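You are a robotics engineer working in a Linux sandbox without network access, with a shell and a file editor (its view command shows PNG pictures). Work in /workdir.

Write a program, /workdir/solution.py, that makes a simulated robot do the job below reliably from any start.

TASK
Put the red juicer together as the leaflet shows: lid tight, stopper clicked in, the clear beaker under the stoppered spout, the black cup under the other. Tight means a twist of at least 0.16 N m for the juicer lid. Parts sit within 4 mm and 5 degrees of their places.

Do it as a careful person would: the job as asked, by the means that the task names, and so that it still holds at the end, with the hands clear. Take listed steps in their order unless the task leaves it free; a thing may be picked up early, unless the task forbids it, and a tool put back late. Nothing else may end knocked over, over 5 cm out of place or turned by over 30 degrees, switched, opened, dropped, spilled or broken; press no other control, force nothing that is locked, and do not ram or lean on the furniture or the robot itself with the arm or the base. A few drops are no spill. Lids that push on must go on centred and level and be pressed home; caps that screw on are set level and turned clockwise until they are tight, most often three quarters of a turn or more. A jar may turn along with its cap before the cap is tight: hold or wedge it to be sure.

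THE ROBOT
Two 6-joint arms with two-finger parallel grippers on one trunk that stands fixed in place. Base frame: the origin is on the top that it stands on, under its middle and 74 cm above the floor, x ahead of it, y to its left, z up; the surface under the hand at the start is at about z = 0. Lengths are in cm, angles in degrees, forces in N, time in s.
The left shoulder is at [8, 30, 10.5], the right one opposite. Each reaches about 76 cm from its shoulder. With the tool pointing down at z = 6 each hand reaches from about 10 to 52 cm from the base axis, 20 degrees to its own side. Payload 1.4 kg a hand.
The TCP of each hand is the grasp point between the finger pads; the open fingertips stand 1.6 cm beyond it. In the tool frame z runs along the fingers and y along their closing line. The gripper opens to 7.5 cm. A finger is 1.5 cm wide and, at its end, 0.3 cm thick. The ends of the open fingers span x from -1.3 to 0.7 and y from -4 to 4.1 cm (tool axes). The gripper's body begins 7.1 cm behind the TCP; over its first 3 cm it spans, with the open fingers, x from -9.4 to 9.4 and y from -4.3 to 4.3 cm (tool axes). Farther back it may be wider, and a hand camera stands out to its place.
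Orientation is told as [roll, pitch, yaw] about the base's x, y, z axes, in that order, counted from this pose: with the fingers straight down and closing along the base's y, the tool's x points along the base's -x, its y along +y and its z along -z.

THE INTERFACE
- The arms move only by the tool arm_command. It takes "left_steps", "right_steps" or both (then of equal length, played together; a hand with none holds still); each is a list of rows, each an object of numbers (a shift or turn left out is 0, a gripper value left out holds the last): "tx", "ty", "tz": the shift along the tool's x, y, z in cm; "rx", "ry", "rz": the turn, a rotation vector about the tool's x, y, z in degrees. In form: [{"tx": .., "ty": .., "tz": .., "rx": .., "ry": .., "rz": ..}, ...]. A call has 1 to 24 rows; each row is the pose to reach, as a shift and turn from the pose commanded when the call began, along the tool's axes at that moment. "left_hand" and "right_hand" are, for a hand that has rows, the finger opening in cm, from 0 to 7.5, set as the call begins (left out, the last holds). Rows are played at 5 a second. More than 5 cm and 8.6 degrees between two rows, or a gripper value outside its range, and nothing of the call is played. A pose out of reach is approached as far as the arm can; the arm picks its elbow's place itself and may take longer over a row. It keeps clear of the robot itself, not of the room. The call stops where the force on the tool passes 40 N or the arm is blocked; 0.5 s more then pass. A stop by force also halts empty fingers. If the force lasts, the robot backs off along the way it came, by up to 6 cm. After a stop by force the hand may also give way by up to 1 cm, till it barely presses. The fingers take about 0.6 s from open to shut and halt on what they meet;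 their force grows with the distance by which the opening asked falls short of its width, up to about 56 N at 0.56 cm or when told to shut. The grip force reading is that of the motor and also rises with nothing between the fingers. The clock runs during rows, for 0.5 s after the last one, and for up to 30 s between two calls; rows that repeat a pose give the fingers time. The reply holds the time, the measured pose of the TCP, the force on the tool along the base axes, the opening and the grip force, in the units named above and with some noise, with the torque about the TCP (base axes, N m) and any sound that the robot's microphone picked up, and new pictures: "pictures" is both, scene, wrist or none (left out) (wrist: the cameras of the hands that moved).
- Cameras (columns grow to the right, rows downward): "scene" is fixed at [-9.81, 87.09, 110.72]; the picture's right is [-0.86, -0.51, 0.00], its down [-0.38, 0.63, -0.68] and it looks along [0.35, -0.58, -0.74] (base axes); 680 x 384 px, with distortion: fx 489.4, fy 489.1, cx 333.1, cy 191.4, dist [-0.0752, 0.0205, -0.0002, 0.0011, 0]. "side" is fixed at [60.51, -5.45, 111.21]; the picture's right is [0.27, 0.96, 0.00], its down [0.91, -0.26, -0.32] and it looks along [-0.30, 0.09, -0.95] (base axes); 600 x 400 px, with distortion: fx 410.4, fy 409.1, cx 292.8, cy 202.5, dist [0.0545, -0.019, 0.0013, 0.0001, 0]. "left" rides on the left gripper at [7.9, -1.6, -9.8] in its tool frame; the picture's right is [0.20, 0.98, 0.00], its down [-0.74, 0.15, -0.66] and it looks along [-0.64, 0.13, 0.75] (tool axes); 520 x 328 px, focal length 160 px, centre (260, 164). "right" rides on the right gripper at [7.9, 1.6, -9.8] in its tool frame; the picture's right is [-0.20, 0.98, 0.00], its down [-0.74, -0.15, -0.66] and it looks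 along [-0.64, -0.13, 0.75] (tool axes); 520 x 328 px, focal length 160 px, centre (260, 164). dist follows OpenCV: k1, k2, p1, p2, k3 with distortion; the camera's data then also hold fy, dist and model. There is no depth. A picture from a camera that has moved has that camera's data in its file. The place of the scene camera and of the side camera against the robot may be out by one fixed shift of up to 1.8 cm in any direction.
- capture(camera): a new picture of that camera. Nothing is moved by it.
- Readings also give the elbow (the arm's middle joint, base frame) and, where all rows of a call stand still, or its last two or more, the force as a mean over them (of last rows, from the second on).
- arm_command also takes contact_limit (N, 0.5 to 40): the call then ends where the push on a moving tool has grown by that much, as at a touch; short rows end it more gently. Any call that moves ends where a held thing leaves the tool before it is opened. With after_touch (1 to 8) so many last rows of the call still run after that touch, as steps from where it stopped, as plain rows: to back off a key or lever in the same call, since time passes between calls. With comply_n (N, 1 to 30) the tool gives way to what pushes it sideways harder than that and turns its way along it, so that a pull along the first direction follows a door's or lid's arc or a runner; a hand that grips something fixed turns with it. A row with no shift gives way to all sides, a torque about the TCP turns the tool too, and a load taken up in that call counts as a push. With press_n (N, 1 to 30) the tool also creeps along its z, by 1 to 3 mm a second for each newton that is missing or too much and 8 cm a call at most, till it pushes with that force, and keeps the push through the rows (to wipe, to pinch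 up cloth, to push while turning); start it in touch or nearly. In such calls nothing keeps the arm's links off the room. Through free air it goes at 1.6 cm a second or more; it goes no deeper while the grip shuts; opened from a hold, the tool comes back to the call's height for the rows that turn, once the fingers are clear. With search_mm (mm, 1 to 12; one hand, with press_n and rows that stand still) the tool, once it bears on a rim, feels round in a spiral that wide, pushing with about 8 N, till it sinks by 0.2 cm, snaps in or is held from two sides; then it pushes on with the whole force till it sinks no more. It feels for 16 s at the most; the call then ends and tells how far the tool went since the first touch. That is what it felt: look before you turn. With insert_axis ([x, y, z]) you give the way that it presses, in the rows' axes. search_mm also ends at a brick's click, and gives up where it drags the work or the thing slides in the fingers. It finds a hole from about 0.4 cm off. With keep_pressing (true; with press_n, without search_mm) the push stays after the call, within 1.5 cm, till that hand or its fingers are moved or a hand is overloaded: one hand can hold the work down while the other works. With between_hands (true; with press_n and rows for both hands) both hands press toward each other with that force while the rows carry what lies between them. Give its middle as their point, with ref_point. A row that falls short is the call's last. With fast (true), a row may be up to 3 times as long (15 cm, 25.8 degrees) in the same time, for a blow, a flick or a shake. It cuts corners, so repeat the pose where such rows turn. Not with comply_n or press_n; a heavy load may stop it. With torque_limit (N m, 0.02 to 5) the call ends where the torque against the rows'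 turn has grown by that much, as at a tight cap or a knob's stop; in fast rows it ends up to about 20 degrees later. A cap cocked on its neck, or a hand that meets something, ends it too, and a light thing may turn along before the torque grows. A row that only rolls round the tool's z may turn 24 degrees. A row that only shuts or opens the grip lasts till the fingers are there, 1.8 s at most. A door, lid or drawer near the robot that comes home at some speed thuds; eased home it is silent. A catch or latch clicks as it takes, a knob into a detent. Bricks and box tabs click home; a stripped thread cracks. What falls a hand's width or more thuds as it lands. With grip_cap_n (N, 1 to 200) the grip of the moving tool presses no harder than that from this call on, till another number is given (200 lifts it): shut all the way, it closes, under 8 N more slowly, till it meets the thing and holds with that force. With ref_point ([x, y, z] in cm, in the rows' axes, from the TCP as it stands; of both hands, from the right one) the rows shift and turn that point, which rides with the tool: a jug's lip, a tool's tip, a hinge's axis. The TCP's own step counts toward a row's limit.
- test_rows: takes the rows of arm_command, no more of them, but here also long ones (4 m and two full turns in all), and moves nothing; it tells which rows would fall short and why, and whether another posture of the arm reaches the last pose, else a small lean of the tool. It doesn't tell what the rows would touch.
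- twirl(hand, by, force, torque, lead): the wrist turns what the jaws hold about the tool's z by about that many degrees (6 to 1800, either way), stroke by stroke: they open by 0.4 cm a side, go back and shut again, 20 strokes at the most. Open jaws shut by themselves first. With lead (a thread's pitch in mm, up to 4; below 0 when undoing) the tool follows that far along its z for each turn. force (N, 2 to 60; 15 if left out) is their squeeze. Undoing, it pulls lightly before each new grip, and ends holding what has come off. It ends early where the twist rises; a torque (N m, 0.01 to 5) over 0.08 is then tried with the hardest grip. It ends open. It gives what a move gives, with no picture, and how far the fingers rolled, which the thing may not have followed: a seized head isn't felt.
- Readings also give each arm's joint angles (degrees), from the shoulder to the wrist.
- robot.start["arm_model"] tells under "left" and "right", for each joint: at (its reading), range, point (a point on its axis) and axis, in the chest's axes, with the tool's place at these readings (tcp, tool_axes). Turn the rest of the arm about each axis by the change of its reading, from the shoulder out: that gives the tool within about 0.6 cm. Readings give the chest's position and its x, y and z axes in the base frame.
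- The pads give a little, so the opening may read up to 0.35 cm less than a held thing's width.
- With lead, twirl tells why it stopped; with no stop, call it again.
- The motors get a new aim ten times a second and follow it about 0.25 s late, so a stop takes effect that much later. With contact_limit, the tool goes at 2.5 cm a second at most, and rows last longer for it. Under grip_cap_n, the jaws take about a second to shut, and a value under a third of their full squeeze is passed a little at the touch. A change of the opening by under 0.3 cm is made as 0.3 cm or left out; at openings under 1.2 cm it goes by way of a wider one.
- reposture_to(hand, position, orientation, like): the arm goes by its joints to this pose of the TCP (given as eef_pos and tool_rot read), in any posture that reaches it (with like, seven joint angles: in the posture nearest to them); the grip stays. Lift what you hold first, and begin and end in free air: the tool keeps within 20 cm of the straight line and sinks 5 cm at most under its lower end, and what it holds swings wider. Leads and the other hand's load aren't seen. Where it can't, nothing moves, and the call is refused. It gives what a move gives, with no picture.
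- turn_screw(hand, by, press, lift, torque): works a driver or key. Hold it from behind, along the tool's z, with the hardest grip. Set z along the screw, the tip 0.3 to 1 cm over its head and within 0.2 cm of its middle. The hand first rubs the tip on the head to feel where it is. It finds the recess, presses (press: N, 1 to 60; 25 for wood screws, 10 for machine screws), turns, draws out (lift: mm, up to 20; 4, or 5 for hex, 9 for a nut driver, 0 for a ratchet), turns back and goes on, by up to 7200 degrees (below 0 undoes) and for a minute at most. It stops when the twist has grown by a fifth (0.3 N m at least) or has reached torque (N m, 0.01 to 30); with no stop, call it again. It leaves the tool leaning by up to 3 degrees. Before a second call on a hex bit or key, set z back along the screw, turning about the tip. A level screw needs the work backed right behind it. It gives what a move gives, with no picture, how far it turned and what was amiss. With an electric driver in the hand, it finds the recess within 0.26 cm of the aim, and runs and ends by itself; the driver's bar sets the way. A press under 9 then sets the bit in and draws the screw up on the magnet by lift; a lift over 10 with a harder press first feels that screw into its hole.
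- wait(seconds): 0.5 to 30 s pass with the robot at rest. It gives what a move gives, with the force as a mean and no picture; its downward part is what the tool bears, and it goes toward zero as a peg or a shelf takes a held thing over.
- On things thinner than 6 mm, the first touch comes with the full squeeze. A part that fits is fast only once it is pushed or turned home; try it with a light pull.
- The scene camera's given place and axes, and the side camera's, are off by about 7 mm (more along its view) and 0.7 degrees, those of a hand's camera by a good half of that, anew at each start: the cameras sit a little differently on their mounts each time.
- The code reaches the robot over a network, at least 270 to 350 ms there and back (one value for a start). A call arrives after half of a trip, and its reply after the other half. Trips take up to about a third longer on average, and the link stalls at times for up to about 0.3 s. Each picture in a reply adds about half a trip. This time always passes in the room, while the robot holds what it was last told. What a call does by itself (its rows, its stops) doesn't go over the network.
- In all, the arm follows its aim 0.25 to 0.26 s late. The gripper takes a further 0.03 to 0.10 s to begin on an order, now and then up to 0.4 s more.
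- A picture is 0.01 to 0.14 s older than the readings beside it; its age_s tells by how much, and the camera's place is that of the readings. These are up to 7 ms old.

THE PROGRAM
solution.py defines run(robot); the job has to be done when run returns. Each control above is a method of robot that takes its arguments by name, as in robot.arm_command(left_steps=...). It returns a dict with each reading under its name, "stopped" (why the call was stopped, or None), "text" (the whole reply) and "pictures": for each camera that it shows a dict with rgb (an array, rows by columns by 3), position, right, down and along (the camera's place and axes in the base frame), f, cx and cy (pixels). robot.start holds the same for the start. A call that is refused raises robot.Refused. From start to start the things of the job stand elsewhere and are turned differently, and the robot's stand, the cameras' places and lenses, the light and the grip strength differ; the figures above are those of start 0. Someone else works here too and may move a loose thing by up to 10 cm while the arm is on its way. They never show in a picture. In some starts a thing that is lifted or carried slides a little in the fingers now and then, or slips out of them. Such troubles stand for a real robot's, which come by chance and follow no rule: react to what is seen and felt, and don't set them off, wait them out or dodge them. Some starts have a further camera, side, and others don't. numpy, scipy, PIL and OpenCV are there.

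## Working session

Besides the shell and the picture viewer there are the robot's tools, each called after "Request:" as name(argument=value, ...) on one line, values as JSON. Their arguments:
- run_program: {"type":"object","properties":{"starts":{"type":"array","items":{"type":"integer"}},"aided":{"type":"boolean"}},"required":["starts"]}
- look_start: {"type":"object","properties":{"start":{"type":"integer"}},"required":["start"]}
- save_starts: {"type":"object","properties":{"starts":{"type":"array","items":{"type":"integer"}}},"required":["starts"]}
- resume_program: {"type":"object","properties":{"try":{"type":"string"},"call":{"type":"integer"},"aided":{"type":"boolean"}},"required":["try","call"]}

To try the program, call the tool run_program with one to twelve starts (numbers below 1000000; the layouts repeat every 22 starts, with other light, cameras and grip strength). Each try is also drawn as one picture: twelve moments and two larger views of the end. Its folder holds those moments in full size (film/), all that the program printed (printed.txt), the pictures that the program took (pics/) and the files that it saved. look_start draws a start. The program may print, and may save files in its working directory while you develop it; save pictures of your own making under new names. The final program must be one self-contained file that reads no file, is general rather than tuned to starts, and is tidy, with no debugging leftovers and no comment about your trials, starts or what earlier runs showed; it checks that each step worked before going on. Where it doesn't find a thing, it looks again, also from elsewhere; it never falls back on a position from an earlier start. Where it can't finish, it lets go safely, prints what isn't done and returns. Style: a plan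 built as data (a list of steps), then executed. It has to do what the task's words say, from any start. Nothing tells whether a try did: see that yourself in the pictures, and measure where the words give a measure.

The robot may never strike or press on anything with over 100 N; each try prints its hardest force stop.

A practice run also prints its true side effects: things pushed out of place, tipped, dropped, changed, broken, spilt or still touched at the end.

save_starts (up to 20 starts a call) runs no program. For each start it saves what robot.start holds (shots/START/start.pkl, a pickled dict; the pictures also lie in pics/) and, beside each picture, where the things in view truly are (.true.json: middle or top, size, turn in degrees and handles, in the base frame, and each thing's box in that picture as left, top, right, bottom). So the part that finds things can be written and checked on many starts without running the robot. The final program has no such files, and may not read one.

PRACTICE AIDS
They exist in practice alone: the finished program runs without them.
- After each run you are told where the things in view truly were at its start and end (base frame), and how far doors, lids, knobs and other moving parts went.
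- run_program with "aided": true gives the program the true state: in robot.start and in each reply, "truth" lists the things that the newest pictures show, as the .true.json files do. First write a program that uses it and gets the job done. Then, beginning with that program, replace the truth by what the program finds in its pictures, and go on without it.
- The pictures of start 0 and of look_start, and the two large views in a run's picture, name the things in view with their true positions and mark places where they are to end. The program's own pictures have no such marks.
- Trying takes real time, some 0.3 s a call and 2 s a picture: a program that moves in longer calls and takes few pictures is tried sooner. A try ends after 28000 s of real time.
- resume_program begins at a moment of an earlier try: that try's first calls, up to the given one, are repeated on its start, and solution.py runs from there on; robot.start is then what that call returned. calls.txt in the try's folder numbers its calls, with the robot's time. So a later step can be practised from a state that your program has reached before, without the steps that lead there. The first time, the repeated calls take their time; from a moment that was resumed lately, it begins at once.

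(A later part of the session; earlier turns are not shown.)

```bash
cd /workdir && cat src/job.py
```

```text
from dataclasses import replace
from handling import *
# --- cut ---

# ----------------------------------------------------------------------------------------
# The steps of the job.
# ----------------------------------------------------------------------------------------

SURVEY = np.array([(-70, -12, 95, 72, 52, 100), (42, -9, 83, 73, 92, 99),
                   (78, -32, 109, 74, 132, -100), (-4, -18, 94, 75, 136, -93)], float)
PLAINEST_FIRST = ("base", "hopper", "lid", "pusher", "auger", "wiper", "strainer", "drum", "cup", "beaker", "stopper")
POST = Grip(0, 16.2, 2.5, 5.0, 1.3)
POST_GRIPS = np.concatenate([standing(y=8.19) @ POST.poses(np.arange(0, 360, 90), tilt) for tilt in range(30, 81, 10)])
# Prices, turns and shifts of the base.  A move has to save more strain than its price.
BASE_MOVES = [(6 + abs(turn) / 15 + length / 2, turn, euler("z", heading) @ (length, 0, 0))
              for turn in range(-180, 181, 15)
              for length, heading in [(0, 0), *product((5, 10), (135, 180, 225))] if turn or length]
EASY = 11                           # the least strain that the work at the spouts takes
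COLLAR = replace(PARTS["lid"].grip, force=28)
TIGHT = 0.5                         # N m on the wrist, of which the joints' friction makes up to 0.2
THREAD = 250                        # degrees through which the lid runs freely, at the least
# With one finger on the stopper and the other under the spout, in the drum's frame.
PINCHES = np.concatenate([standing(SOCKET[0], 0, 2.55, HEADINGS)
                          @ pose(axes=euler("y", dip - 90) @ TOOL_DOWN @ euler("z", roll))
                          @ pose((-0.1, 0, dip / 60 - 0.6)) for roll in (-90, 90) for dip in (0, 11, 22)])
TOLERANCES = (0.16, 0.16, 0.18, 0.2, 0.24, 0.3)        # for a vessel's place, from one try to the next
CLICKED = (4.3, 5.5)                # how wide spout and stopper are between the fingers


def survey(cell):
    """Find all parts and the clutter, and learn how the cameras and the arms are off."""
    pictures = [] if cell.things else cell.fixed_pictures(cell.robot.start)
    for hand in cell.hands:
        hand.swing([hand.joints, np.maximum(hand.joints - (0, 30, 0, 0, 0, 0), hand.tool.chain.limits[:, 0] + 8),
                    mirrored(PARKED, hand.side)])
    pictures += cell.fixed_pictures()
    for hand in cell.hands:
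        for posture in SURVEY:
            hand.swing([hand.joints, mirrored(posture, hand.side)], opening=WIDE_OPEN)
            pictures.append(cell.hand_picture(hand, lasting=True))
        hand.swing([hand.joints, mirrored(PARKED, hand.side)])
    elsewhere = (fresh for y in (35, 0, 60, -35) for x in (18, 42) for fresh in cell.views(np.array([x, y, 8.0]), 1))
    for fresh in in_turn([[], []], elsewhere):
        pictures += fresh[:2]
        for picture in fresh:
            cell.study(picture, np.inf)
        for bar in (0.75, 0.62, MISSING):
            missing = [name for name in PLAINEST_FIRST
                       if name not in cell.things and not cell.find(name, pictures, bar)]
        if cell.things:
            cell.map_clutter(pictures)
        if not missing:
            return
    raise Failure(f"not found: {', '.join(missing)}")


# -- moving things that stay where they stand ---------------------------------------------

def course(start, turn, shift=np.zeros(3)):
    """Poses that lead a standing thing through a turn about its axis and a shift."""
    shares = np.linspace(0, 1, int(max(abs(turn) / 10, np.linalg.norm(shift) / 2)) + 2)
    return shifted(start @ standing(yaw=shares * turn), np.outer(shares, shift))


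def best_stroke(cell, name, grips, opening, frames):
    """A hand and a grip that lead a part along a course, and through how many of its poses."""
    tools, rest, options = shifted((frames @ grips[:, None])[:, :, None], np.outer((0, 1), HOVER)), cell.scene(name), []
    for hand in cell.hands:
        worst = cell.space(hand, {**rest, name: frames[0]}, parked=True).strain(tools[:, 0], opening, 0.15)
        space = cell.space(hand, rest, parked=True)
        for step in range(1, len(frames)):
            if (live := np.isfinite(worst)).any():
                worst[live] = np.maximum(worst[live], space.strain(tools[live, step], opening, 0.5))
                options.append((worst.min() - step, hand, grips[worst.argmin()], step + 1))
    return cheapest(options, f"no grip moves the {name}")


def assembled(base):
    """The poses of all parts in the finished juicer."""
    scene = {"base": base}
    for name, seat in SEATS.items():
        scene[name] = seat.pose(scene)
    return scene


def corridor(name, scene):
    """Points that a part passes through on the way into its seat."""
    ends = shifted(SEATS[name].pose(scene), np.outer((0, 1), SEATS[name].way_out(scene)))
    return apply(ends, PARTS[name].skin).reshape(-1, 3)


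def pinches(cell, scene):
    """For each hand, the strain and the pose of its best pinch on the stopper."""
    tools = scene["drum"] @ PINCHES[:, None] @ pose(np.outer((0, -2, -4), UP))
    strains = {hand: cell.space(hand, scene, parked=True).strain(tools, WIDE_OPEN) + 12 * PINCHES[:, 2, 2] ** 2
               for hand in cell.hands}
    return [(strain.min(), hand, PINCHES[strain.argmin()]) for hand, strain in strains.items()]


def finishing_strain(cell, base, bound=np.inf):
    """How hard the work at the spouts would be with the base in this pose; infinite above the bound."""
    whole, names = assembled(base), ["base", *SEATS]
    total = 20 * sum(cell.clutter.query(corridor(name, whole), distance_upper_bound=1.5)[0].min() < 1.5
                     for name in ("beaker", "cup", "drum"))
    if total < bound:
        total += min(option[0] for option in pinches(cell, {name: whole[name] for name in names[:-2]}))
    for name in ("stopper", "beaker", "cup", "drum"):
        if total >= bound:
            return np.inf
        total += best_grip(name, placing_strains(cell, name, {k: whole[k] for k in names[:names.index(name)]}))[0]
    return total + 2 * max(total - 16, 0)


def swept_by_base(frames):
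    return apply(frames, PARTS["base"].skin).reshape(-1, 3)


def post_stroke(cell, frames):
    return best_stroke(cell, "base", POST_GRIPS, POST.opening, frames)


def can_move_base(cell, frames):
    """Whether the hands could lead the base along a course, once the loose parts are out of the way."""
    before, during = (cell.clutter.query(swept_by_base(part))[0].min() for part in (frames[:1], frames))
    with suppress(Failure):
        while during > min(before - 0.3, 1) and len(frames) > 1:
            frames = frames[post_stroke(cell.less(SEATS), frames)[2] - 1:]
    return len(frames) == 1


def best_course(cell):
    """The course to where the base should stand for the arms to work at both spouts; None to leave it."""
    base = cell.pose_of("base")
    least, best = finishing_strain(cell, base), None
    for price, turn, shift in sorted(BASE_MOVES, key=lambda move: move[0]):
        if price + EASY > least:
            break
        frames = course(base, turn, shift)
        price += 4 * len(in_the_way(cell, swept_by_base(frames)))
        cost = price + finishing_strain(cell, frames[-1], least - price)
        if cost < least and can_move_base(cell, frames):
            least, best = cost, frames
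    if np.isinf(least):
        raise Failure("the spouts are out of reach however the base is moved")
    return best


def move_base(cell):
    """Turn and draw the base by its post, where the arms could not work at both spouts as it stands."""
    for _ in range(8):
        if (frames := best_course(cell)) is None:
            return
        for name in in_the_way(cell, swept_by_base(frames)):
            put_aside(cell, name, np.vstack([swept_by_base(frames), apply(frames[-1], disc(16))]))
        hand, grip, count = with_room(cell, partial(post_stroke, frames=frames), frames[:1, :3, 3])
        reach(cell, hand, "base", grip, POST.opening)
        squeeze(hand, POST, "base's post")
        try:
            hand.haul(*cell.pose_of("base") @ inverse(frames[0]) @ frames[1:count] @ grip, within=spreads(0.8, 4))
            hand.relax()
        finally:
            cell.put("base", None, hand.pose @ inverse(grip), spreads(0.7, 5))
        back_off(cell, hand, POST.opening)
        inspect(cell, hand, "base", [(None, cell.pose_of("base"), spreads(0.7, 5))])
    raise Failure("the base does not get to where it is needed")


# -- putting the juicer together ----------------------------------------------------------

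def carry_toward_seat(cell, name):
    """Clear the way, and carry a part to its seat or to a stop where it can be gripped anew."""
    cell.review()
    for other in in_the_way(cell, corridor(name, cell.scene(name))):
        if other != name:
            put_aside(cell, other, keep_free(cell))
    ends = np.array([cell.pose_of(name), SEATS[name].pose(cell.scene())])[:, :3, 3]
    transfer(cell, name, *with_room(cell, partial(choose_transfer, name=name), ends))


def fit(cell, name):
    """Put a part into its seat."""
    for _ in range(4):
        if not is_seated(cell, name):
            carry_toward_seat(cell, name)
    if not is_seated(cell, name):
        raise Failure(f"the {name} does not sit right")


def stand(cell, name):
    """Stand a vessel under its spout, and nudge it until it is measured to be in its place."""
    for _ in range(4):
        if not is_over_seat(cell, name):
            carry_toward_seat(cell, name)
    aim = np.zeros(3)
    for attempt, tolerance in enumerate(TOLERANCES):
        if not is_over_seat(cell, name):
            break
        cell.measure(name)
        miss = seat_offset(cell, name)[:3, 3]
        if np.linalg.norm(miss) < tolerance:
            return
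        aim = np.clip(aim - 0.3 * miss * (attempt > 0), -0.4, 0.4)
        nudge(cell, name, aim)
    raise Failure(f"the {name} does not stand right")


def arc(frame, grip, start, end):
    """Tool poses that turn a frame about its axis from one angle to another."""
    return frame @ standing(yaw=np.linspace(start, end, int(abs(end - start) / 5) + 2)[1:]) @ grip


def wind_up(hand):
    """Turn on clockwise in small steps; returns the greatest twist that is met."""
    start, centre, twists = hand.aim, pose(hand.tool.reading[:3, 3]), [0]
    while max(twists) < TIGHT and len(twists) < 8:
        hand.command([centre @ standing(yaw=-3 * len(twists)) @ inverse(centre) @ start] * 2, hand.aim)
        twists.append(hand.twist)
    return max(twists)


def tighten_lid(cell):
    """Screw the lid down in strokes, and wind it up against its seat; it has to stand firm repeatedly."""
    cell.put("lid", "drum", SEATS["lid"].pose(cell.scene()), SNUG)
    grips_on_collar = np.concatenate([COLLAR.poses(HEADINGS, tilt) for tilt in range(45, 81, 5)])
    frames = course(cell.pose_of("lid"), -90)
    hand, grip, count = best_stroke(cell, "lid", grips_on_collar, WIDE_OPEN, frames)
    stroke = yaw_of(inverse(frames[0]) @ frames[count - 1])
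    reach(cell, hand, "lid", grip, WIDE_OPEN)
    lid, collar, firm = standing(*cell.pose_of("lid")[:3, 3], yaw_of(cell.pose_of("lid"))), COLLAR, 0
    for _ in range(16):
        squeeze(hand, collar, "lid")
        start, limit = hand.pose, 0.3 if cell.screwed - stroke > THREAD else 0.7
        met = firm or hand.follow(arc(lid, grip, 0, stroke + 12), torque_limit=limit) or hand.twist > limit
        twist = wind_up(hand) if met else 0
        angle = np.degrees(twist_between(start, hand.pose)[5])
        cell.screwed -= angle
        hand.set_fingers(WIDE_OPEN)
        firm = firm + 1 if twist >= TIGHT - 0.05 and cell.screwed > THREAD - 30 else 0
        if firm >= (2 if angle > -10 else 3):
            back_off(cell, hand, WIDE_OPEN)
            cell.things["base"].loosen(spreads(0.2, 3))
            cell.put("lid", "drum", shifted(SEATS["lid"].pose(cell.scene()), -0.2 * UP), SNUG)
            cell.look(hand)
            return
        collar = replace(collar, force=collar.force + 5 * (not firm and cell.screwed > THREAD + 60))
        hand.follow(arc(lid, grip, angle, 0))
        hand.settle(lid @ grip)
    raise Failure("the lid does not get tight")


def best_pinch(cell):
    return cheapest(pinches(cell, cell.scene()), "no hand can pinch the stopper")


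def click_stopper(cell):
    """Press the stopper home between the fingers, which spares the drum a push that would tip it."""
    fit(cell, "stopper")
    hand, grip = with_room(cell, best_pinch, cell.pose_of("stopper")[None, :3, 3])
    reach(cell, hand, "drum", grip, WIDE_OPEN)
    hand.sounds = ""
    for force in (15, 45, 200):
        if "snap" not in hand.sounds:
            hand.set_fingers(0, force)
    clicked = CLICKED[0] < hand.opening < CLICKED[1]
    back_off(cell, hand, WIDE_OPEN)
    cell.look(hand)
    if not clicked:
        seat = SEATS["stopper"].pose(cell.scene())
        inspect(cell, hand, "stopper", [("drum", seat, SNUG), ("drum", shifted(seat, UP), ASTRAY)])
        raise Failure("the stopper did not click in")


def finish(cell):
    """Take the hands away, and see that everything still sits."""
    for _ in range(2):
        for hand in cell.hands:
            cell.park(hand)
        cell.review()
        astray = [name for name in ("beaker", "cup") if not is_seated(cell, name)]
        if not astray:
            return
        for name in astray:
            stand(cell, name)
    raise Failure("the beaker and the cup do not stay in their places")


# ----------------------------------------------------------------------------------------
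# The plan, in the leaflet's order.
# ----------------------------------------------------------------------------------------

ATTEMPTS = 6
PLAN = [
    ("find the parts", survey),
    ("stand the base so that both spouts can be reached", move_base),
    ("set the drum on the base", fit, "drum"),
    ("put the wiper frame in", fit, "wiper"),
    ("put the strainer in", fit, "strainer"),
    ("put the auger in", fit, "auger"),
    ("set the lid on", fit, "lid"),
    ("screw the lid tight", tighten_lid),
    ("set the hopper on", fit, "hopper"),
    ("put the pusher in", fit, "pusher"),
    ("click the stopper in", click_stopper),
    ("stand the beaker under the stoppered spout", stand, "beaker"),
    ("stand the cup under the other spout", stand, "cup"),
    ("clear the hands and check", finish),
]


def succeeds(aim, action, *arguments):
    """Whether an action works; if not, its failure is reported."""
    try:
        action(*arguments)
    except Failure as failure:
        print(f"Could not {aim}: {failure}.")
        return False
    return True


def carry_out(cell, aim, action, *arguments):
    """Try a step until it works; after each failure the hands are freed."""
    for _ in range(ATTEMPTS):
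        if succeeds(aim, action, cell, *arguments):
            return True
        any(succeeds("let go", let_go, cell) for _ in range(2))
    return False


def run(robot):
    cell = Cell(robot)
    for done, step in enumerate(PLAN):
        if not carry_out(cell, *step):
            for hand in cell.hands:
                succeeds("clear the hands", cell.park, hand)
            print("Not done:", "; ".join(aim for aim, *_ in PLAN[done:]) + ".")
            return
    print("The juicer is put together.")
```

```bash
cd /workdir && cat src/handling.py
```

```text
from contextlib import suppress
from functools import partial, reduce
from itertools import chain as in_turn, cycle
from cell import *
# --- cut ---

# ----------------------------------------------------------------------------------------
# Taking parts and setting them into their seats.
# ----------------------------------------------------------------------------------------

HOVER = 3.0 * UP
HOME = 0.45                         # a part that bears no higher than this has reached its seat
UNKEYED = 1.4                       # how far above its seat the auger rests until it has found its key
RIM_SHIFT = np.array([-0.73, 0.17, -0.26])      # how a pinch on its rim shifts a vessel (tool axes, y outward)
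SNUG, ASTRAY = spreads(0.12, (1, 1, 2.5)), spreads((0.6, 0.6, 1.0), (5, 5, 10))
# Ways from a grip into free air, as points so far back along the fingers and so far up, and their costs.
WAYS_OUT = {((0, 3), (0, 3.1)): 3, ((0, 3), (5, 6)): 0, ((0, 3), (0, 8)): 1, ((0, 3), (5, 3)): 1.5,
            ((4, 0), (8, 0)): 2, ((3, 0), (4, 0)): 4}


@dataclass
class Seat:
    """Where a part belongs: on which part (None: the table), its pose there, and the way out of it."""
    on: str
    local: np.ndarray
    way: tuple
    drop: float = 0.0       # how far it may fall, where the fingers cannot follow it down
    sweep: int = 0          # through how many degrees it may have to be turned to find its key
    play: float = 4.5       # by how many degrees it may be seen to be turned

    @property
    def support(self):
        """The part that bears it; None where it stands on the table."""
        return self.on if self.local[2, 3] else None

    def pose(self, scene):
        return scene[self.on] @ self.local if self.on else self.local

    def way_out(self, scene):
        return self.pose(scene)[:3, :3] @ self.way


SEATS = {
    "drum": Seat("base", standing(z=12.5), (0, 0, 6.5)),
    "wiper": Seat("drum", standing(z=0.6), (0, 0, 8.0), drop=2.0, play=30),
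    "strainer": Seat("drum", standing(z=0.6), (0, 0, 8.0), drop=1.0),
    "auger": Seat("drum", standing(z=0.6), (0, 0, 8.0), sweep=70),
    "lid": Seat("drum", standing(z=6.5), (0, 0, 2.9)),
    "hopper": Seat("lid", standing(z=5.5), (0, 0, 3.3)),
    "pusher": Seat("lid", standing(z=2.5), (0, 0, 9.0)),
    "stopper": Seat("drum", standing(SOCKET[0], z=2.45), (0, 0, 2.4)),
    "beaker": Seat("base", standing(-10.8), (-3, 0, 0.8)),
    "cup": Seat("base", standing(10.8), (3, 0, 0.8)),
}


def skin_at(name, frames):
    """Small spheres over a part's surface."""
    return carried(frames, np.insert(PARTS[name].skin, 3, 0.2, axis=1))


def seat_offset(cell, name):
    """A part's pose in the frame of its seat."""
    return inverse(SEATS[name].pose(cell.scene())) @ cell.pose_of(name)


def is_over_seat(cell, name):
    offset = seat_offset(cell, name)
    return np.hypot(*offset[:2, 3]) < 2.5 and not is_toppled(offset)


def is_seated(cell, name):
    offset, period = seat_offset(cell, name), PARTS[name].period
    return (np.hypot(*offset[:2, 3]) < 0.3 and abs(offset[2, 3]) < HOME and tilt_of(offset) < 4
            and (not period or abs(wrapped(yaw_of(offset), period)) < SEATS[name].play))


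# -- choosing grips -----------------------------------------------------------------------

def picking_strains(cell, name, frame):
    """For each hand, the strain of each grip that lifts a part from a pose."""
    scene, opening = cell.scene(name), PARTS[name].grip.opening
    return {hand: cell.space(hand, scene, parked=True).strains(name, frame, HOVER, opening, 0.3) for hand in cell.hands}


def placing_strains(cell, name, scene):
    """For each hand, the strain of each grip that leads a part into its seat."""
    seat, strains = SEATS[name], {}
    lowest, way = shifted(seat.pose(scene), seat.drop * UP), seat.way_out(scene) - seat.drop * UP
    for hand in cell.hands:
        plain = cell.space(hand, scene, parked=True).strains(name, lowest, way, PARTS[name].grip.width + 1, 0.2)
        strains[hand] = np.max([turned(plain, turn) for turn in range(0, seat.sweep + 1, 10)], axis=0)
    return strains


def free_spots(cell, name, avoid=np.empty((0, 3)), count=6):
    """Yield well spread places on the table for a part, each with the yaws at which it has room there."""
    scene, part = cell.scene(name), PARTS[name]
    spots = np.array([(x, y, 0.0) for x in range(20, 50, 2) for y in range(-56, 67, 2)])
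    others = [apply(frame, PARTS[other].skin) for other, frame in scene.items()]
    columns = [hand.tool.chain.column[:, :3] for hand in cell.hands]
    taken = cKDTree(np.vstack([*others, *columns, cell.clutter.data, avoid])[:, :2])
    room = taken.query(spots[:, :2])[0] - np.percentile(np.hypot(*part.skin[:, :2].T), 70)
    detour = sum(np.linalg.norm(spots - cell.pose_of(end)[:3, 3], axis=1) for end in (name, "base"))
    merit, yaws = np.where(room > 2, np.minimum(room, 7) - detour / 15, -np.inf), HEADINGS[:part.period // 10 or 1]
    for _ in range(count):
        if np.isfinite(merit.max()):
            spot = spots[merit.argmax()]
            yield spot, yaws[taken.query(apply(standing(*spot, yaws), part.skin)[..., :2])[0].min(1) > 1.5]
            merit[np.linalg.norm(spots - spot, axis=1) < 9] = -np.inf


def table_stops(cell, name, avoid=np.empty((0, 3))):
    """Yield seats on the table for a part, each with the strains of its grips there."""
    for spot, yaws in free_spots(cell, name, avoid):
        there = picking_strains(cell, name, pose(spot))
        for yaw in yaws:
            yield Seat(None, standing(*spot, yaw), HOVER), {hand: turned(there[hand], yaw) for hand in there}


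def cheapest(options, complaint):
    """Of tuples that begin with a cost, the rest of the cheapest."""
    cost, *choice = min(options, key=lambda option: option[0], default=(np.inf,))
    if np.isinf(cost):
        raise Failure(complaint)
    return choice


def choose_transfer(cell, name):
    """A hand, a grip and a seat: the part's own or, where no one grip will do, a stop on the table."""
    pickings = picking_strains(cell, name, cell.pose_of(name))
    placings = placing_strains(cell, name, cell.scene(name))
    options = [(*best_grip(name, pickings, placings), SEATS[name])]
    if options[0][0] > best_grip(name, pickings)[0] + best_grip(name, placings)[0] + 5:
        stops = [(stop, strains, best_grip(name, strains, placings)[0] + 2)
                 for stop, strains in table_stops(cell, name)]
        detours = {hand: reduce(np.minimum, (strains[hand] + onward for _, strains, onward in stops), np.inf + picking)
                   for hand, picking in pickings.items()}
        for stop, strains, onward in stops:
            cost, hand, grip = best_grip(name, pickings, strains)
            options.append((cost + min(onward, best_grip(name, strains, detours)[0] + 4), hand, grip, stop))
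    return cheapest(options, f"no grip takes the {name} to its place")


# -- coming and going ---------------------------------------------------------------------

def way_out(cell, hand, tool, opening):
    """Two poses that lead from a grip into free air, as moves in the tool's own axes."""
    ways = np.array([[shifted(tool @ pose(-back * UP), rise * UP)
                      for back, rise in (np.divide(near, 2), near, np.add(near, far) / 2, far)]
                     for near, far in WAYS_OUT])
    space = cell.space(hand)
    strains = space.strain(ways[:, :2], opening, -0.1) + space.strain(ways[:, 2:], opening, 0.3)
    return inverse(tool) @ ways[np.argmin(strains + list(WAYS_OUT.values())), 1::2]


def back_off(cell, hand, opening):
    """Open the fingers, and draw them out into free air."""
    hand.set_fingers(opening)
    hand.glide(*hand.pose @ way_out(cell, hand, hand.pose, opening), pace=2 * GENTLE)


def reach(cell, hand, name, grip, opening):
    """Bring the open hand to a pose on a part, making sure by sight that the part is still there."""
    cell.park(cell.other(hand))
    thing, bottom = cell.things[name], cell.bottom_of(name)
    witnesses = set(cell.things) - set(cell.scene(bottom))
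    near, far = grip @ way_out(cell, hand, thing.pose @ grip, opening)
    cell.travel(hand, thing.pose @ far, opening)
    cell.things[bottom].loosen(spreads(0.2, 1))
    seen = witnesses & cell.look(hand, bottom)
    if seen:
        hand.glide(thing.pose @ near, pace=2 * GENTLE)
        if not witnesses & cell.look(hand):
            hand.glide(thing.pose @ far, pace=2 * GENTLE)
            seen = witnesses & cell.look(hand, bottom)
    if not seen:
        expected = thing.pose
        cell.locate(bottom)
        if (np.abs(twist_between(expected, thing.pose)) > spreads(1, 10)).any():
            raise Failure(f"the {bottom} has been moved")
        cell.park(cell.other(hand))
        cell.travel(hand, thing.pose @ far, opening)
    hand.glide(thing.pose @ near, thing.pose @ grip, pace=1.5 * GENTLE)
    if not hand.settle(thing.pose @ grip):
        raise Failure(f"the {hand.side} hand does not get to the {name}")


def squeeze(hand, grip, name):
    hand.set_fingers(0, grip.force)
    if abs(hand.opening - grip.width) > 0.8:
        raise Failure(f"the fingers did not close on the {name}")


def lift(cell, hand):
    """Raise the held part out of its seat, or off the table as far as there is room above it."""
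    name, scene = hand.load, cell.scene(hand.load)
    if is_over_seat(cell, name):
        rise = max(SEATS[name].way[2] - seat_offset(cell, name)[2, 3], 0) * UP
    else:
        room = cell.space(hand, scene).gaps_to_things(skin_at(name, shifted(cell.pose_of(name), HOVER))).min()
        rise = HOVER if room > 0 else HOVER / 3
    target = shifted(hand.pose, rise)
    for _ in range(3):
        if hand.pose[2, 3] < target[2, 3] - 0.25 - 0.4 * (rise[2] == HOVER[2]):
            hand.glide(target, pace=1.5 * GENTLE)


def grasp(cell, hand, name):
    squeeze(hand, PARTS[name].grip, name)
    cell.things[name].ride_on(hand.tool)
    cell.things[name].loosen(spreads(0.15, 2.5))
    hand.load = name


def pick(cell, hand, name, grip):
    """Take a part, lift it, and see how it sits in the fingers."""
    reach(cell, hand, name, grip, PARTS[name].grip.opening)
    try:
        grasp(cell, hand, name)
    except Failure:
        if SEATS[name].sweep and is_over_seat(cell, name):      # the fingers would have met it, had it been up
            cell.put(name, SEATS[name].on, SEATS[name].pose(cell.scene()), SNUG)
        raise
    lift(cell, hand)
    cell.look(hand, name)


def nudge(cell, name, aim):
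    """Lift a standing vessel by a hair, and set it down, blind, at a small offset from its seat."""
    shift, pickings = aim - seat_offset(cell, name)[:3, 3], picking_strains(cell, name, cell.pose_of(name))
    hand, grip = cheapest([best_grip(name, pickings)], f"no grip takes the {name}")
    reach(cell, hand, name, grip, PARTS[name].grip.opening)
    start, seat, frame = hand.pose, SEATS[name].pose(cell.scene()), cell.pose_of(name)
    end, exact = shifted(start, seat[:3, :3] @ shift), shifted(frame @ grip, apply(seat, aim) - frame[:3, 3])
    end = end @ pose((0, (inverse(end) @ exact)[1, 3], 0))      # the fingers centre the wall between them
    end = shifted(end, start[:3, :3] @ (RIM_SHIFT * (1, np.sign(grip[:3, 3] @ grip[:3, 1]), 1)) * (-1, -1, 0))
    grasp(cell, hand, name)
    hand.glide(shifted(start, 0.6 * UP), shifted(end, 0.6 * UP))
    hand.settle(shifted(end, 0.6 * UP))
    hand.glide(end)
    hand.settle(end)
    cell.put(name, None, standing(*apply(seat, aim)), 2.5 * SNUG)
    hand.load = None
    back_off(cell, hand, PARTS[name].grip.opening)


def inspect(cell, hand, name, guesses):
    """Find out where a part has come to rest; each guess is a support, a pose and its doubt."""
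    cell.put(name, *guesses[0])
    further = cell.views(apply(guesses[0][1], PARTS[name].middle), 3, name)
    for pictures in in_turn([[cell.hand_picture(hand)]], further):
        for picture in pictures:
            cell.study(picture)
        for guess in guesses:
            cell.put(name, *guess)
            if any([cell.confirms(picture, name) for picture in pictures]):
                return
    cell.put(name, None, guesses[0][1], ASTRAY)
    cell.locate(name)


class Placing:
    """The way of a held part into a seat."""

    def __init__(self, cell, hand, seat):
        self.cell, self.hand, self.seat, self.name = cell, hand, seat, hand.load
        self.thing, self.space = cell.things[self.name], cell.space(hand, cell.scene(self.name), parked=True)
        self.grip, offset = PARTS[self.name].grip, inverse(self.goal(0)) @ self.thing.pose
        self.near = np.hypot(*offset[:2, 3]) < 2.5
        self.way, yaws = seat.way[2] * UP if self.near else seat.way_out(cell.scene()), fitting_turns(self.name)
        seated = self.goal(yaws) @ inverse(self.thing.local)
        tools = shifted(seated[:, None], np.linspace(seat.drop * UP, self.way, 3))
        strains = self.space.strain(tools, hand.opening + 1, -0.2)
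        strains = (np.max([turned(strains, turn) for turn in range(0, seat.sweep + 1, 10)], axis=0)
                   + self.near * np.abs(wrapped(yaws - yaw_of(offset))) / 5)
        self.strain, self.yaw = strains.min(), yaws[strains.argmin()]
        self.key_yaws = cycle(self.yaw + np.r_[5:seat.sweep + 1:5, seat.sweep - 2:0:-5])

    def goal(self, yaw):
        return self.cell.pose_of(self.seat.on) @ self.seat.local @ standing(yaw=yaw)

    def tool(self, shift):
        """The tool's pose with the part shifted from its seat."""
        return shifted(self.goal(self.yaw) @ inverse(self.thing.local), shift)

    def height(self):
        return self.thing.pose[2, 3] - self.goal(0)[2, 3]

    def carry_out(self):
        if np.isinf(self.strain):
            raise Failure(f"the {self.name} cannot be set down as it is held")
        self.arrive()
        if self.seat.support:
            self.insert()
        else:
            self.set_down()
        self.release()

    def arrive(self):
        """Hover over the seat, and follow it if it has been moved."""
        cell, hand = self.cell, self.hand
        if not hand.is_at(self.tool(self.way), spreads(2.5, 12)):
            cell.park(cell.other(hand))
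            cell.travel(hand, self.tool(self.way))
            self.thing.loosen(spreads(0.15, 1.5))
            cell.things["base"].loosen(spreads(0.1, 0.5))
            seen = cell.look(hand, self.name)
            if self.seat.on and not seen - {self.name, *cell.scene("base")}:
                cell.review()
            if not hand.is_at(self.tool(self.way), spreads(3, 15)):
                raise Failure(f"the {self.name} is no longer over its seat")
        hand.glide(self.tool(self.way), self.tool(self.way[2] * UP))
        hand.settle(self.tool(self.way[2] * UP), self.thing.local[:3, 3])

    def floor(self):
        """How far down the part is to be guided."""
        if not self.seat.drop:
            return -1.2
        heights = np.arange(0, self.way[2], 0.2)
        joints = self.space.chain.solve(self.tool(heights[:, None] * UP))
        return heights[self.space.clearances(joints, self.hand.opening + 0.6).min(1) < 0.1].max(initial=-0.2) + 0.2

    def lower(self, floor):
        """Let the part down till it bears on something or gets to the floor."""
        while self.height() > floor + 0.2:
            before = self.height()
            step = min(np.clip(before, 0.6, 1.0), before - floor)
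            self.hand.lean(self.tool((before - step) * UP), rows=3)
            if before - self.height() < 0.25 * step:
                break

    def set_down(self):
        """Feel for the table.  That push shoves the part aside, so it is centred again where its place counts."""
        self.lower(-2.0)
        if self.seat.on:
            self.aim_again(0.3)

    def insert(self):
        """Lower the part till it is home; where it catches on the way, feel round or aim again."""
        floor = self.floor()
        self.lower(floor)
        for attempt in range(7):
            if self.seat.sweep and self.height() < 2:
                with suppress(Failure):
                    self.find_key()
                if self.sinks():
                    return
                self.lower(floor)
                continue
            if self.height() < max(floor, 0) + HOME:
                break
            if attempt % 2:
                self.aim_again(0.6)
            else:
                self.hand.relax()
                self.hand.feel_round(5 + attempt / 2)
            self.lower(floor)
        if self.height() > max(floor, 0) + HOME:
            raise Failure(f"the {self.name} does not go down")
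        if self.height() < -0.9:
            self.hand.load = None
            raise Failure(f"the {self.name} was not felt to bear on anything")

    def aim_again(self, rise):
        """Lift the part just clear of what it bears on, and centre it by sight."""
        above = (self.height() + rise) * UP
        self.hand.relax()
        self.hand.glide(self.tool(above))
        self.thing.loosen(spreads(0.15, 1.5))
        before = self.height()
        self.cell.look(self.hand, self.name)
        self.hand.settle(self.tool(above + (self.height() - before) * UP), self.thing.local[:3, 3])

    def find_key(self):
        """Turn a keyed part under a light push till it sinks."""
        resting = self.height()
        for yaw in islice(self.key_yaws, 14):
            self.yaw = yaw
            if self.height() < max(resting - 0.3, 0.85):
                break
            self.hand.lean(self.tool((resting - 0.7) * UP), rows=3)
        self.yaw = yaw_of(inverse(self.goal(0)) @ self.thing.pose)

    def sinks(self):
        """Let a keyed part slide down between the fingers; where they find it still up, they take it again."""
        hand, goal = self.hand, self.goal(self.yaw)
        hand.relax()
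        hand.set_fingers(self.grip.width + 0.9)
        foot = apply(hand.pose, self.grip.point) - self.grip.height * UP
        self.thing.reset(hand.tool, inverse(hand.pose) @ standing(*foot, yaw_of(goal)), SNUG)
        hand.glide(self.tool(UNKEYED * UP))
        hand.settle(self.tool(UNKEYED * UP))
        hand.set_fingers(0, self.grip.force)
        return hand.opening < self.grip.width / 2

    def release(self):
        """Let the part go, and see where it has come to rest."""
        cell, hand, name, support = self.cell, self.hand, self.name, self.seat.support
        hand.relax()
        held, goal = self.thing.pose, self.goal(self.yaw)
        cell.put(name, support, *((goal, SNUG) if support else (held, 2.5 * SNUG)))
        hand.load = None
        back_off(cell, hand, self.grip.width + 1 if support else self.grip.opening)
        if self.seat.drop:
            inspect(cell, hand, name, [(support, goal, SNUG), (support, held, ASTRAY)])
        else:
            cell.look(hand)


def transfer(cell, name, hand, grip, seat):
    pick(cell, hand, name, grip)
    Placing(cell, hand, seat).carry_out()


def put_aside(cell, name, avoid):
    """Stand a loose part somewhere else on the table, away from some points."""
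    pickings = picking_strains(cell, name, cell.pose_of(name))
    options = [(*best_grip(name, pickings, strains), stop) for stop, strains in table_stops(cell, name, avoid)]
    transfer(cell, name, *cheapest(options, f"there is no room to put the {name} aside"))


def in_the_way(cell, points, margin=1.2):
    """The loose parts, other than the base, that come near some points."""
    def gap(name):
        return PARTS[name].tree.query(apply(inverse(cell.pose_of(name)), points), distance_upper_bound=margin)[0].min()

    return [name for name in cell.loose() if name != "base" and gap(name) < margin]


def with_room(cell, choose, places):
    """What choose() returns, once the loose parts near some places that make it fail are put aside."""
    def works_without(names):
        with suppress(Failure):
            return choose(cell.less(names))

    if choice := works_without([]):
        return choice
    distances = {name: cdist(places[:, :2], cell.pose_of(name)[None, :2, 3]).min() for name in cell.loose()}
    near = sorted((name for name in distances if 1 < distances[name] < 28 and name != "base"), key=distances.get)
    if near and works_without(near):
        blockers = near
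        for name in reversed(near):
            if works_without(fewer := [other for other in blockers if other != name]):
                blockers = fewer
        for name in blockers:
            put_aside(cell, name, np.vstack([keep_free(cell), *(place + disc(14) for place in places)]))
    return choose(cell)


def disc(radius):
    return np.vstack([circle(ring_radius, 0, 2) for ring_radius in np.arange(radius, 0, -3.0)])


def keep_free(cell):
    """Points that cover the ground around the base."""
    return apply(cell.pose_of("base"), disc(19))


def let_go(cell):
    """After a failure: set down what is held, free the hands, and look for what has been lost."""
    for hand in cell.hands:
        hand.mishaps.append(hand.pose)
        lost = [name for name, thing in cell.things.items() if thing.parent is hand.tool and name != hand.load]
        spheres = hand.tool.true_chain().hand_spheres(hand.pose, hand.opening)
        if hand.load:
            hand.relax()
            lift(cell, hand)
            placings = [Placing(cell, hand, Seat(None, standing(*spot, yaw), HOVER))
                        for spot, yaws in free_spots(cell, hand.load) for yaw in yaws]
            options = [(placing.strain, placing) for placing in placings]
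            cheapest(options, f"there is no room to set the {hand.load} down")[0].carry_out()
        elif lost or cell.space(hand).gaps_to_things(spheres).min() < 1:
            last_seen = [cell.pose_of(name) for name in lost]
            for name, frame in zip(lost, last_seen):
                cell.put(name, None, frame, ASTRAY)
            back_off(cell, hand, min(hand.opening + 1.5, WIDE_OPEN))
            for name, frame in zip(lost, last_seen):
                support, seat = SEATS[name].support, SEATS[name].pose(cell.scene())
                if support and np.hypot(*(frame - seat)[:2, 3]) < 4:
                    inspect(cell, hand, name, [(support, seat, SNUG), (support, shifted(seat, UP), ASTRAY)])
                else:
                    cell.locate(name)
```

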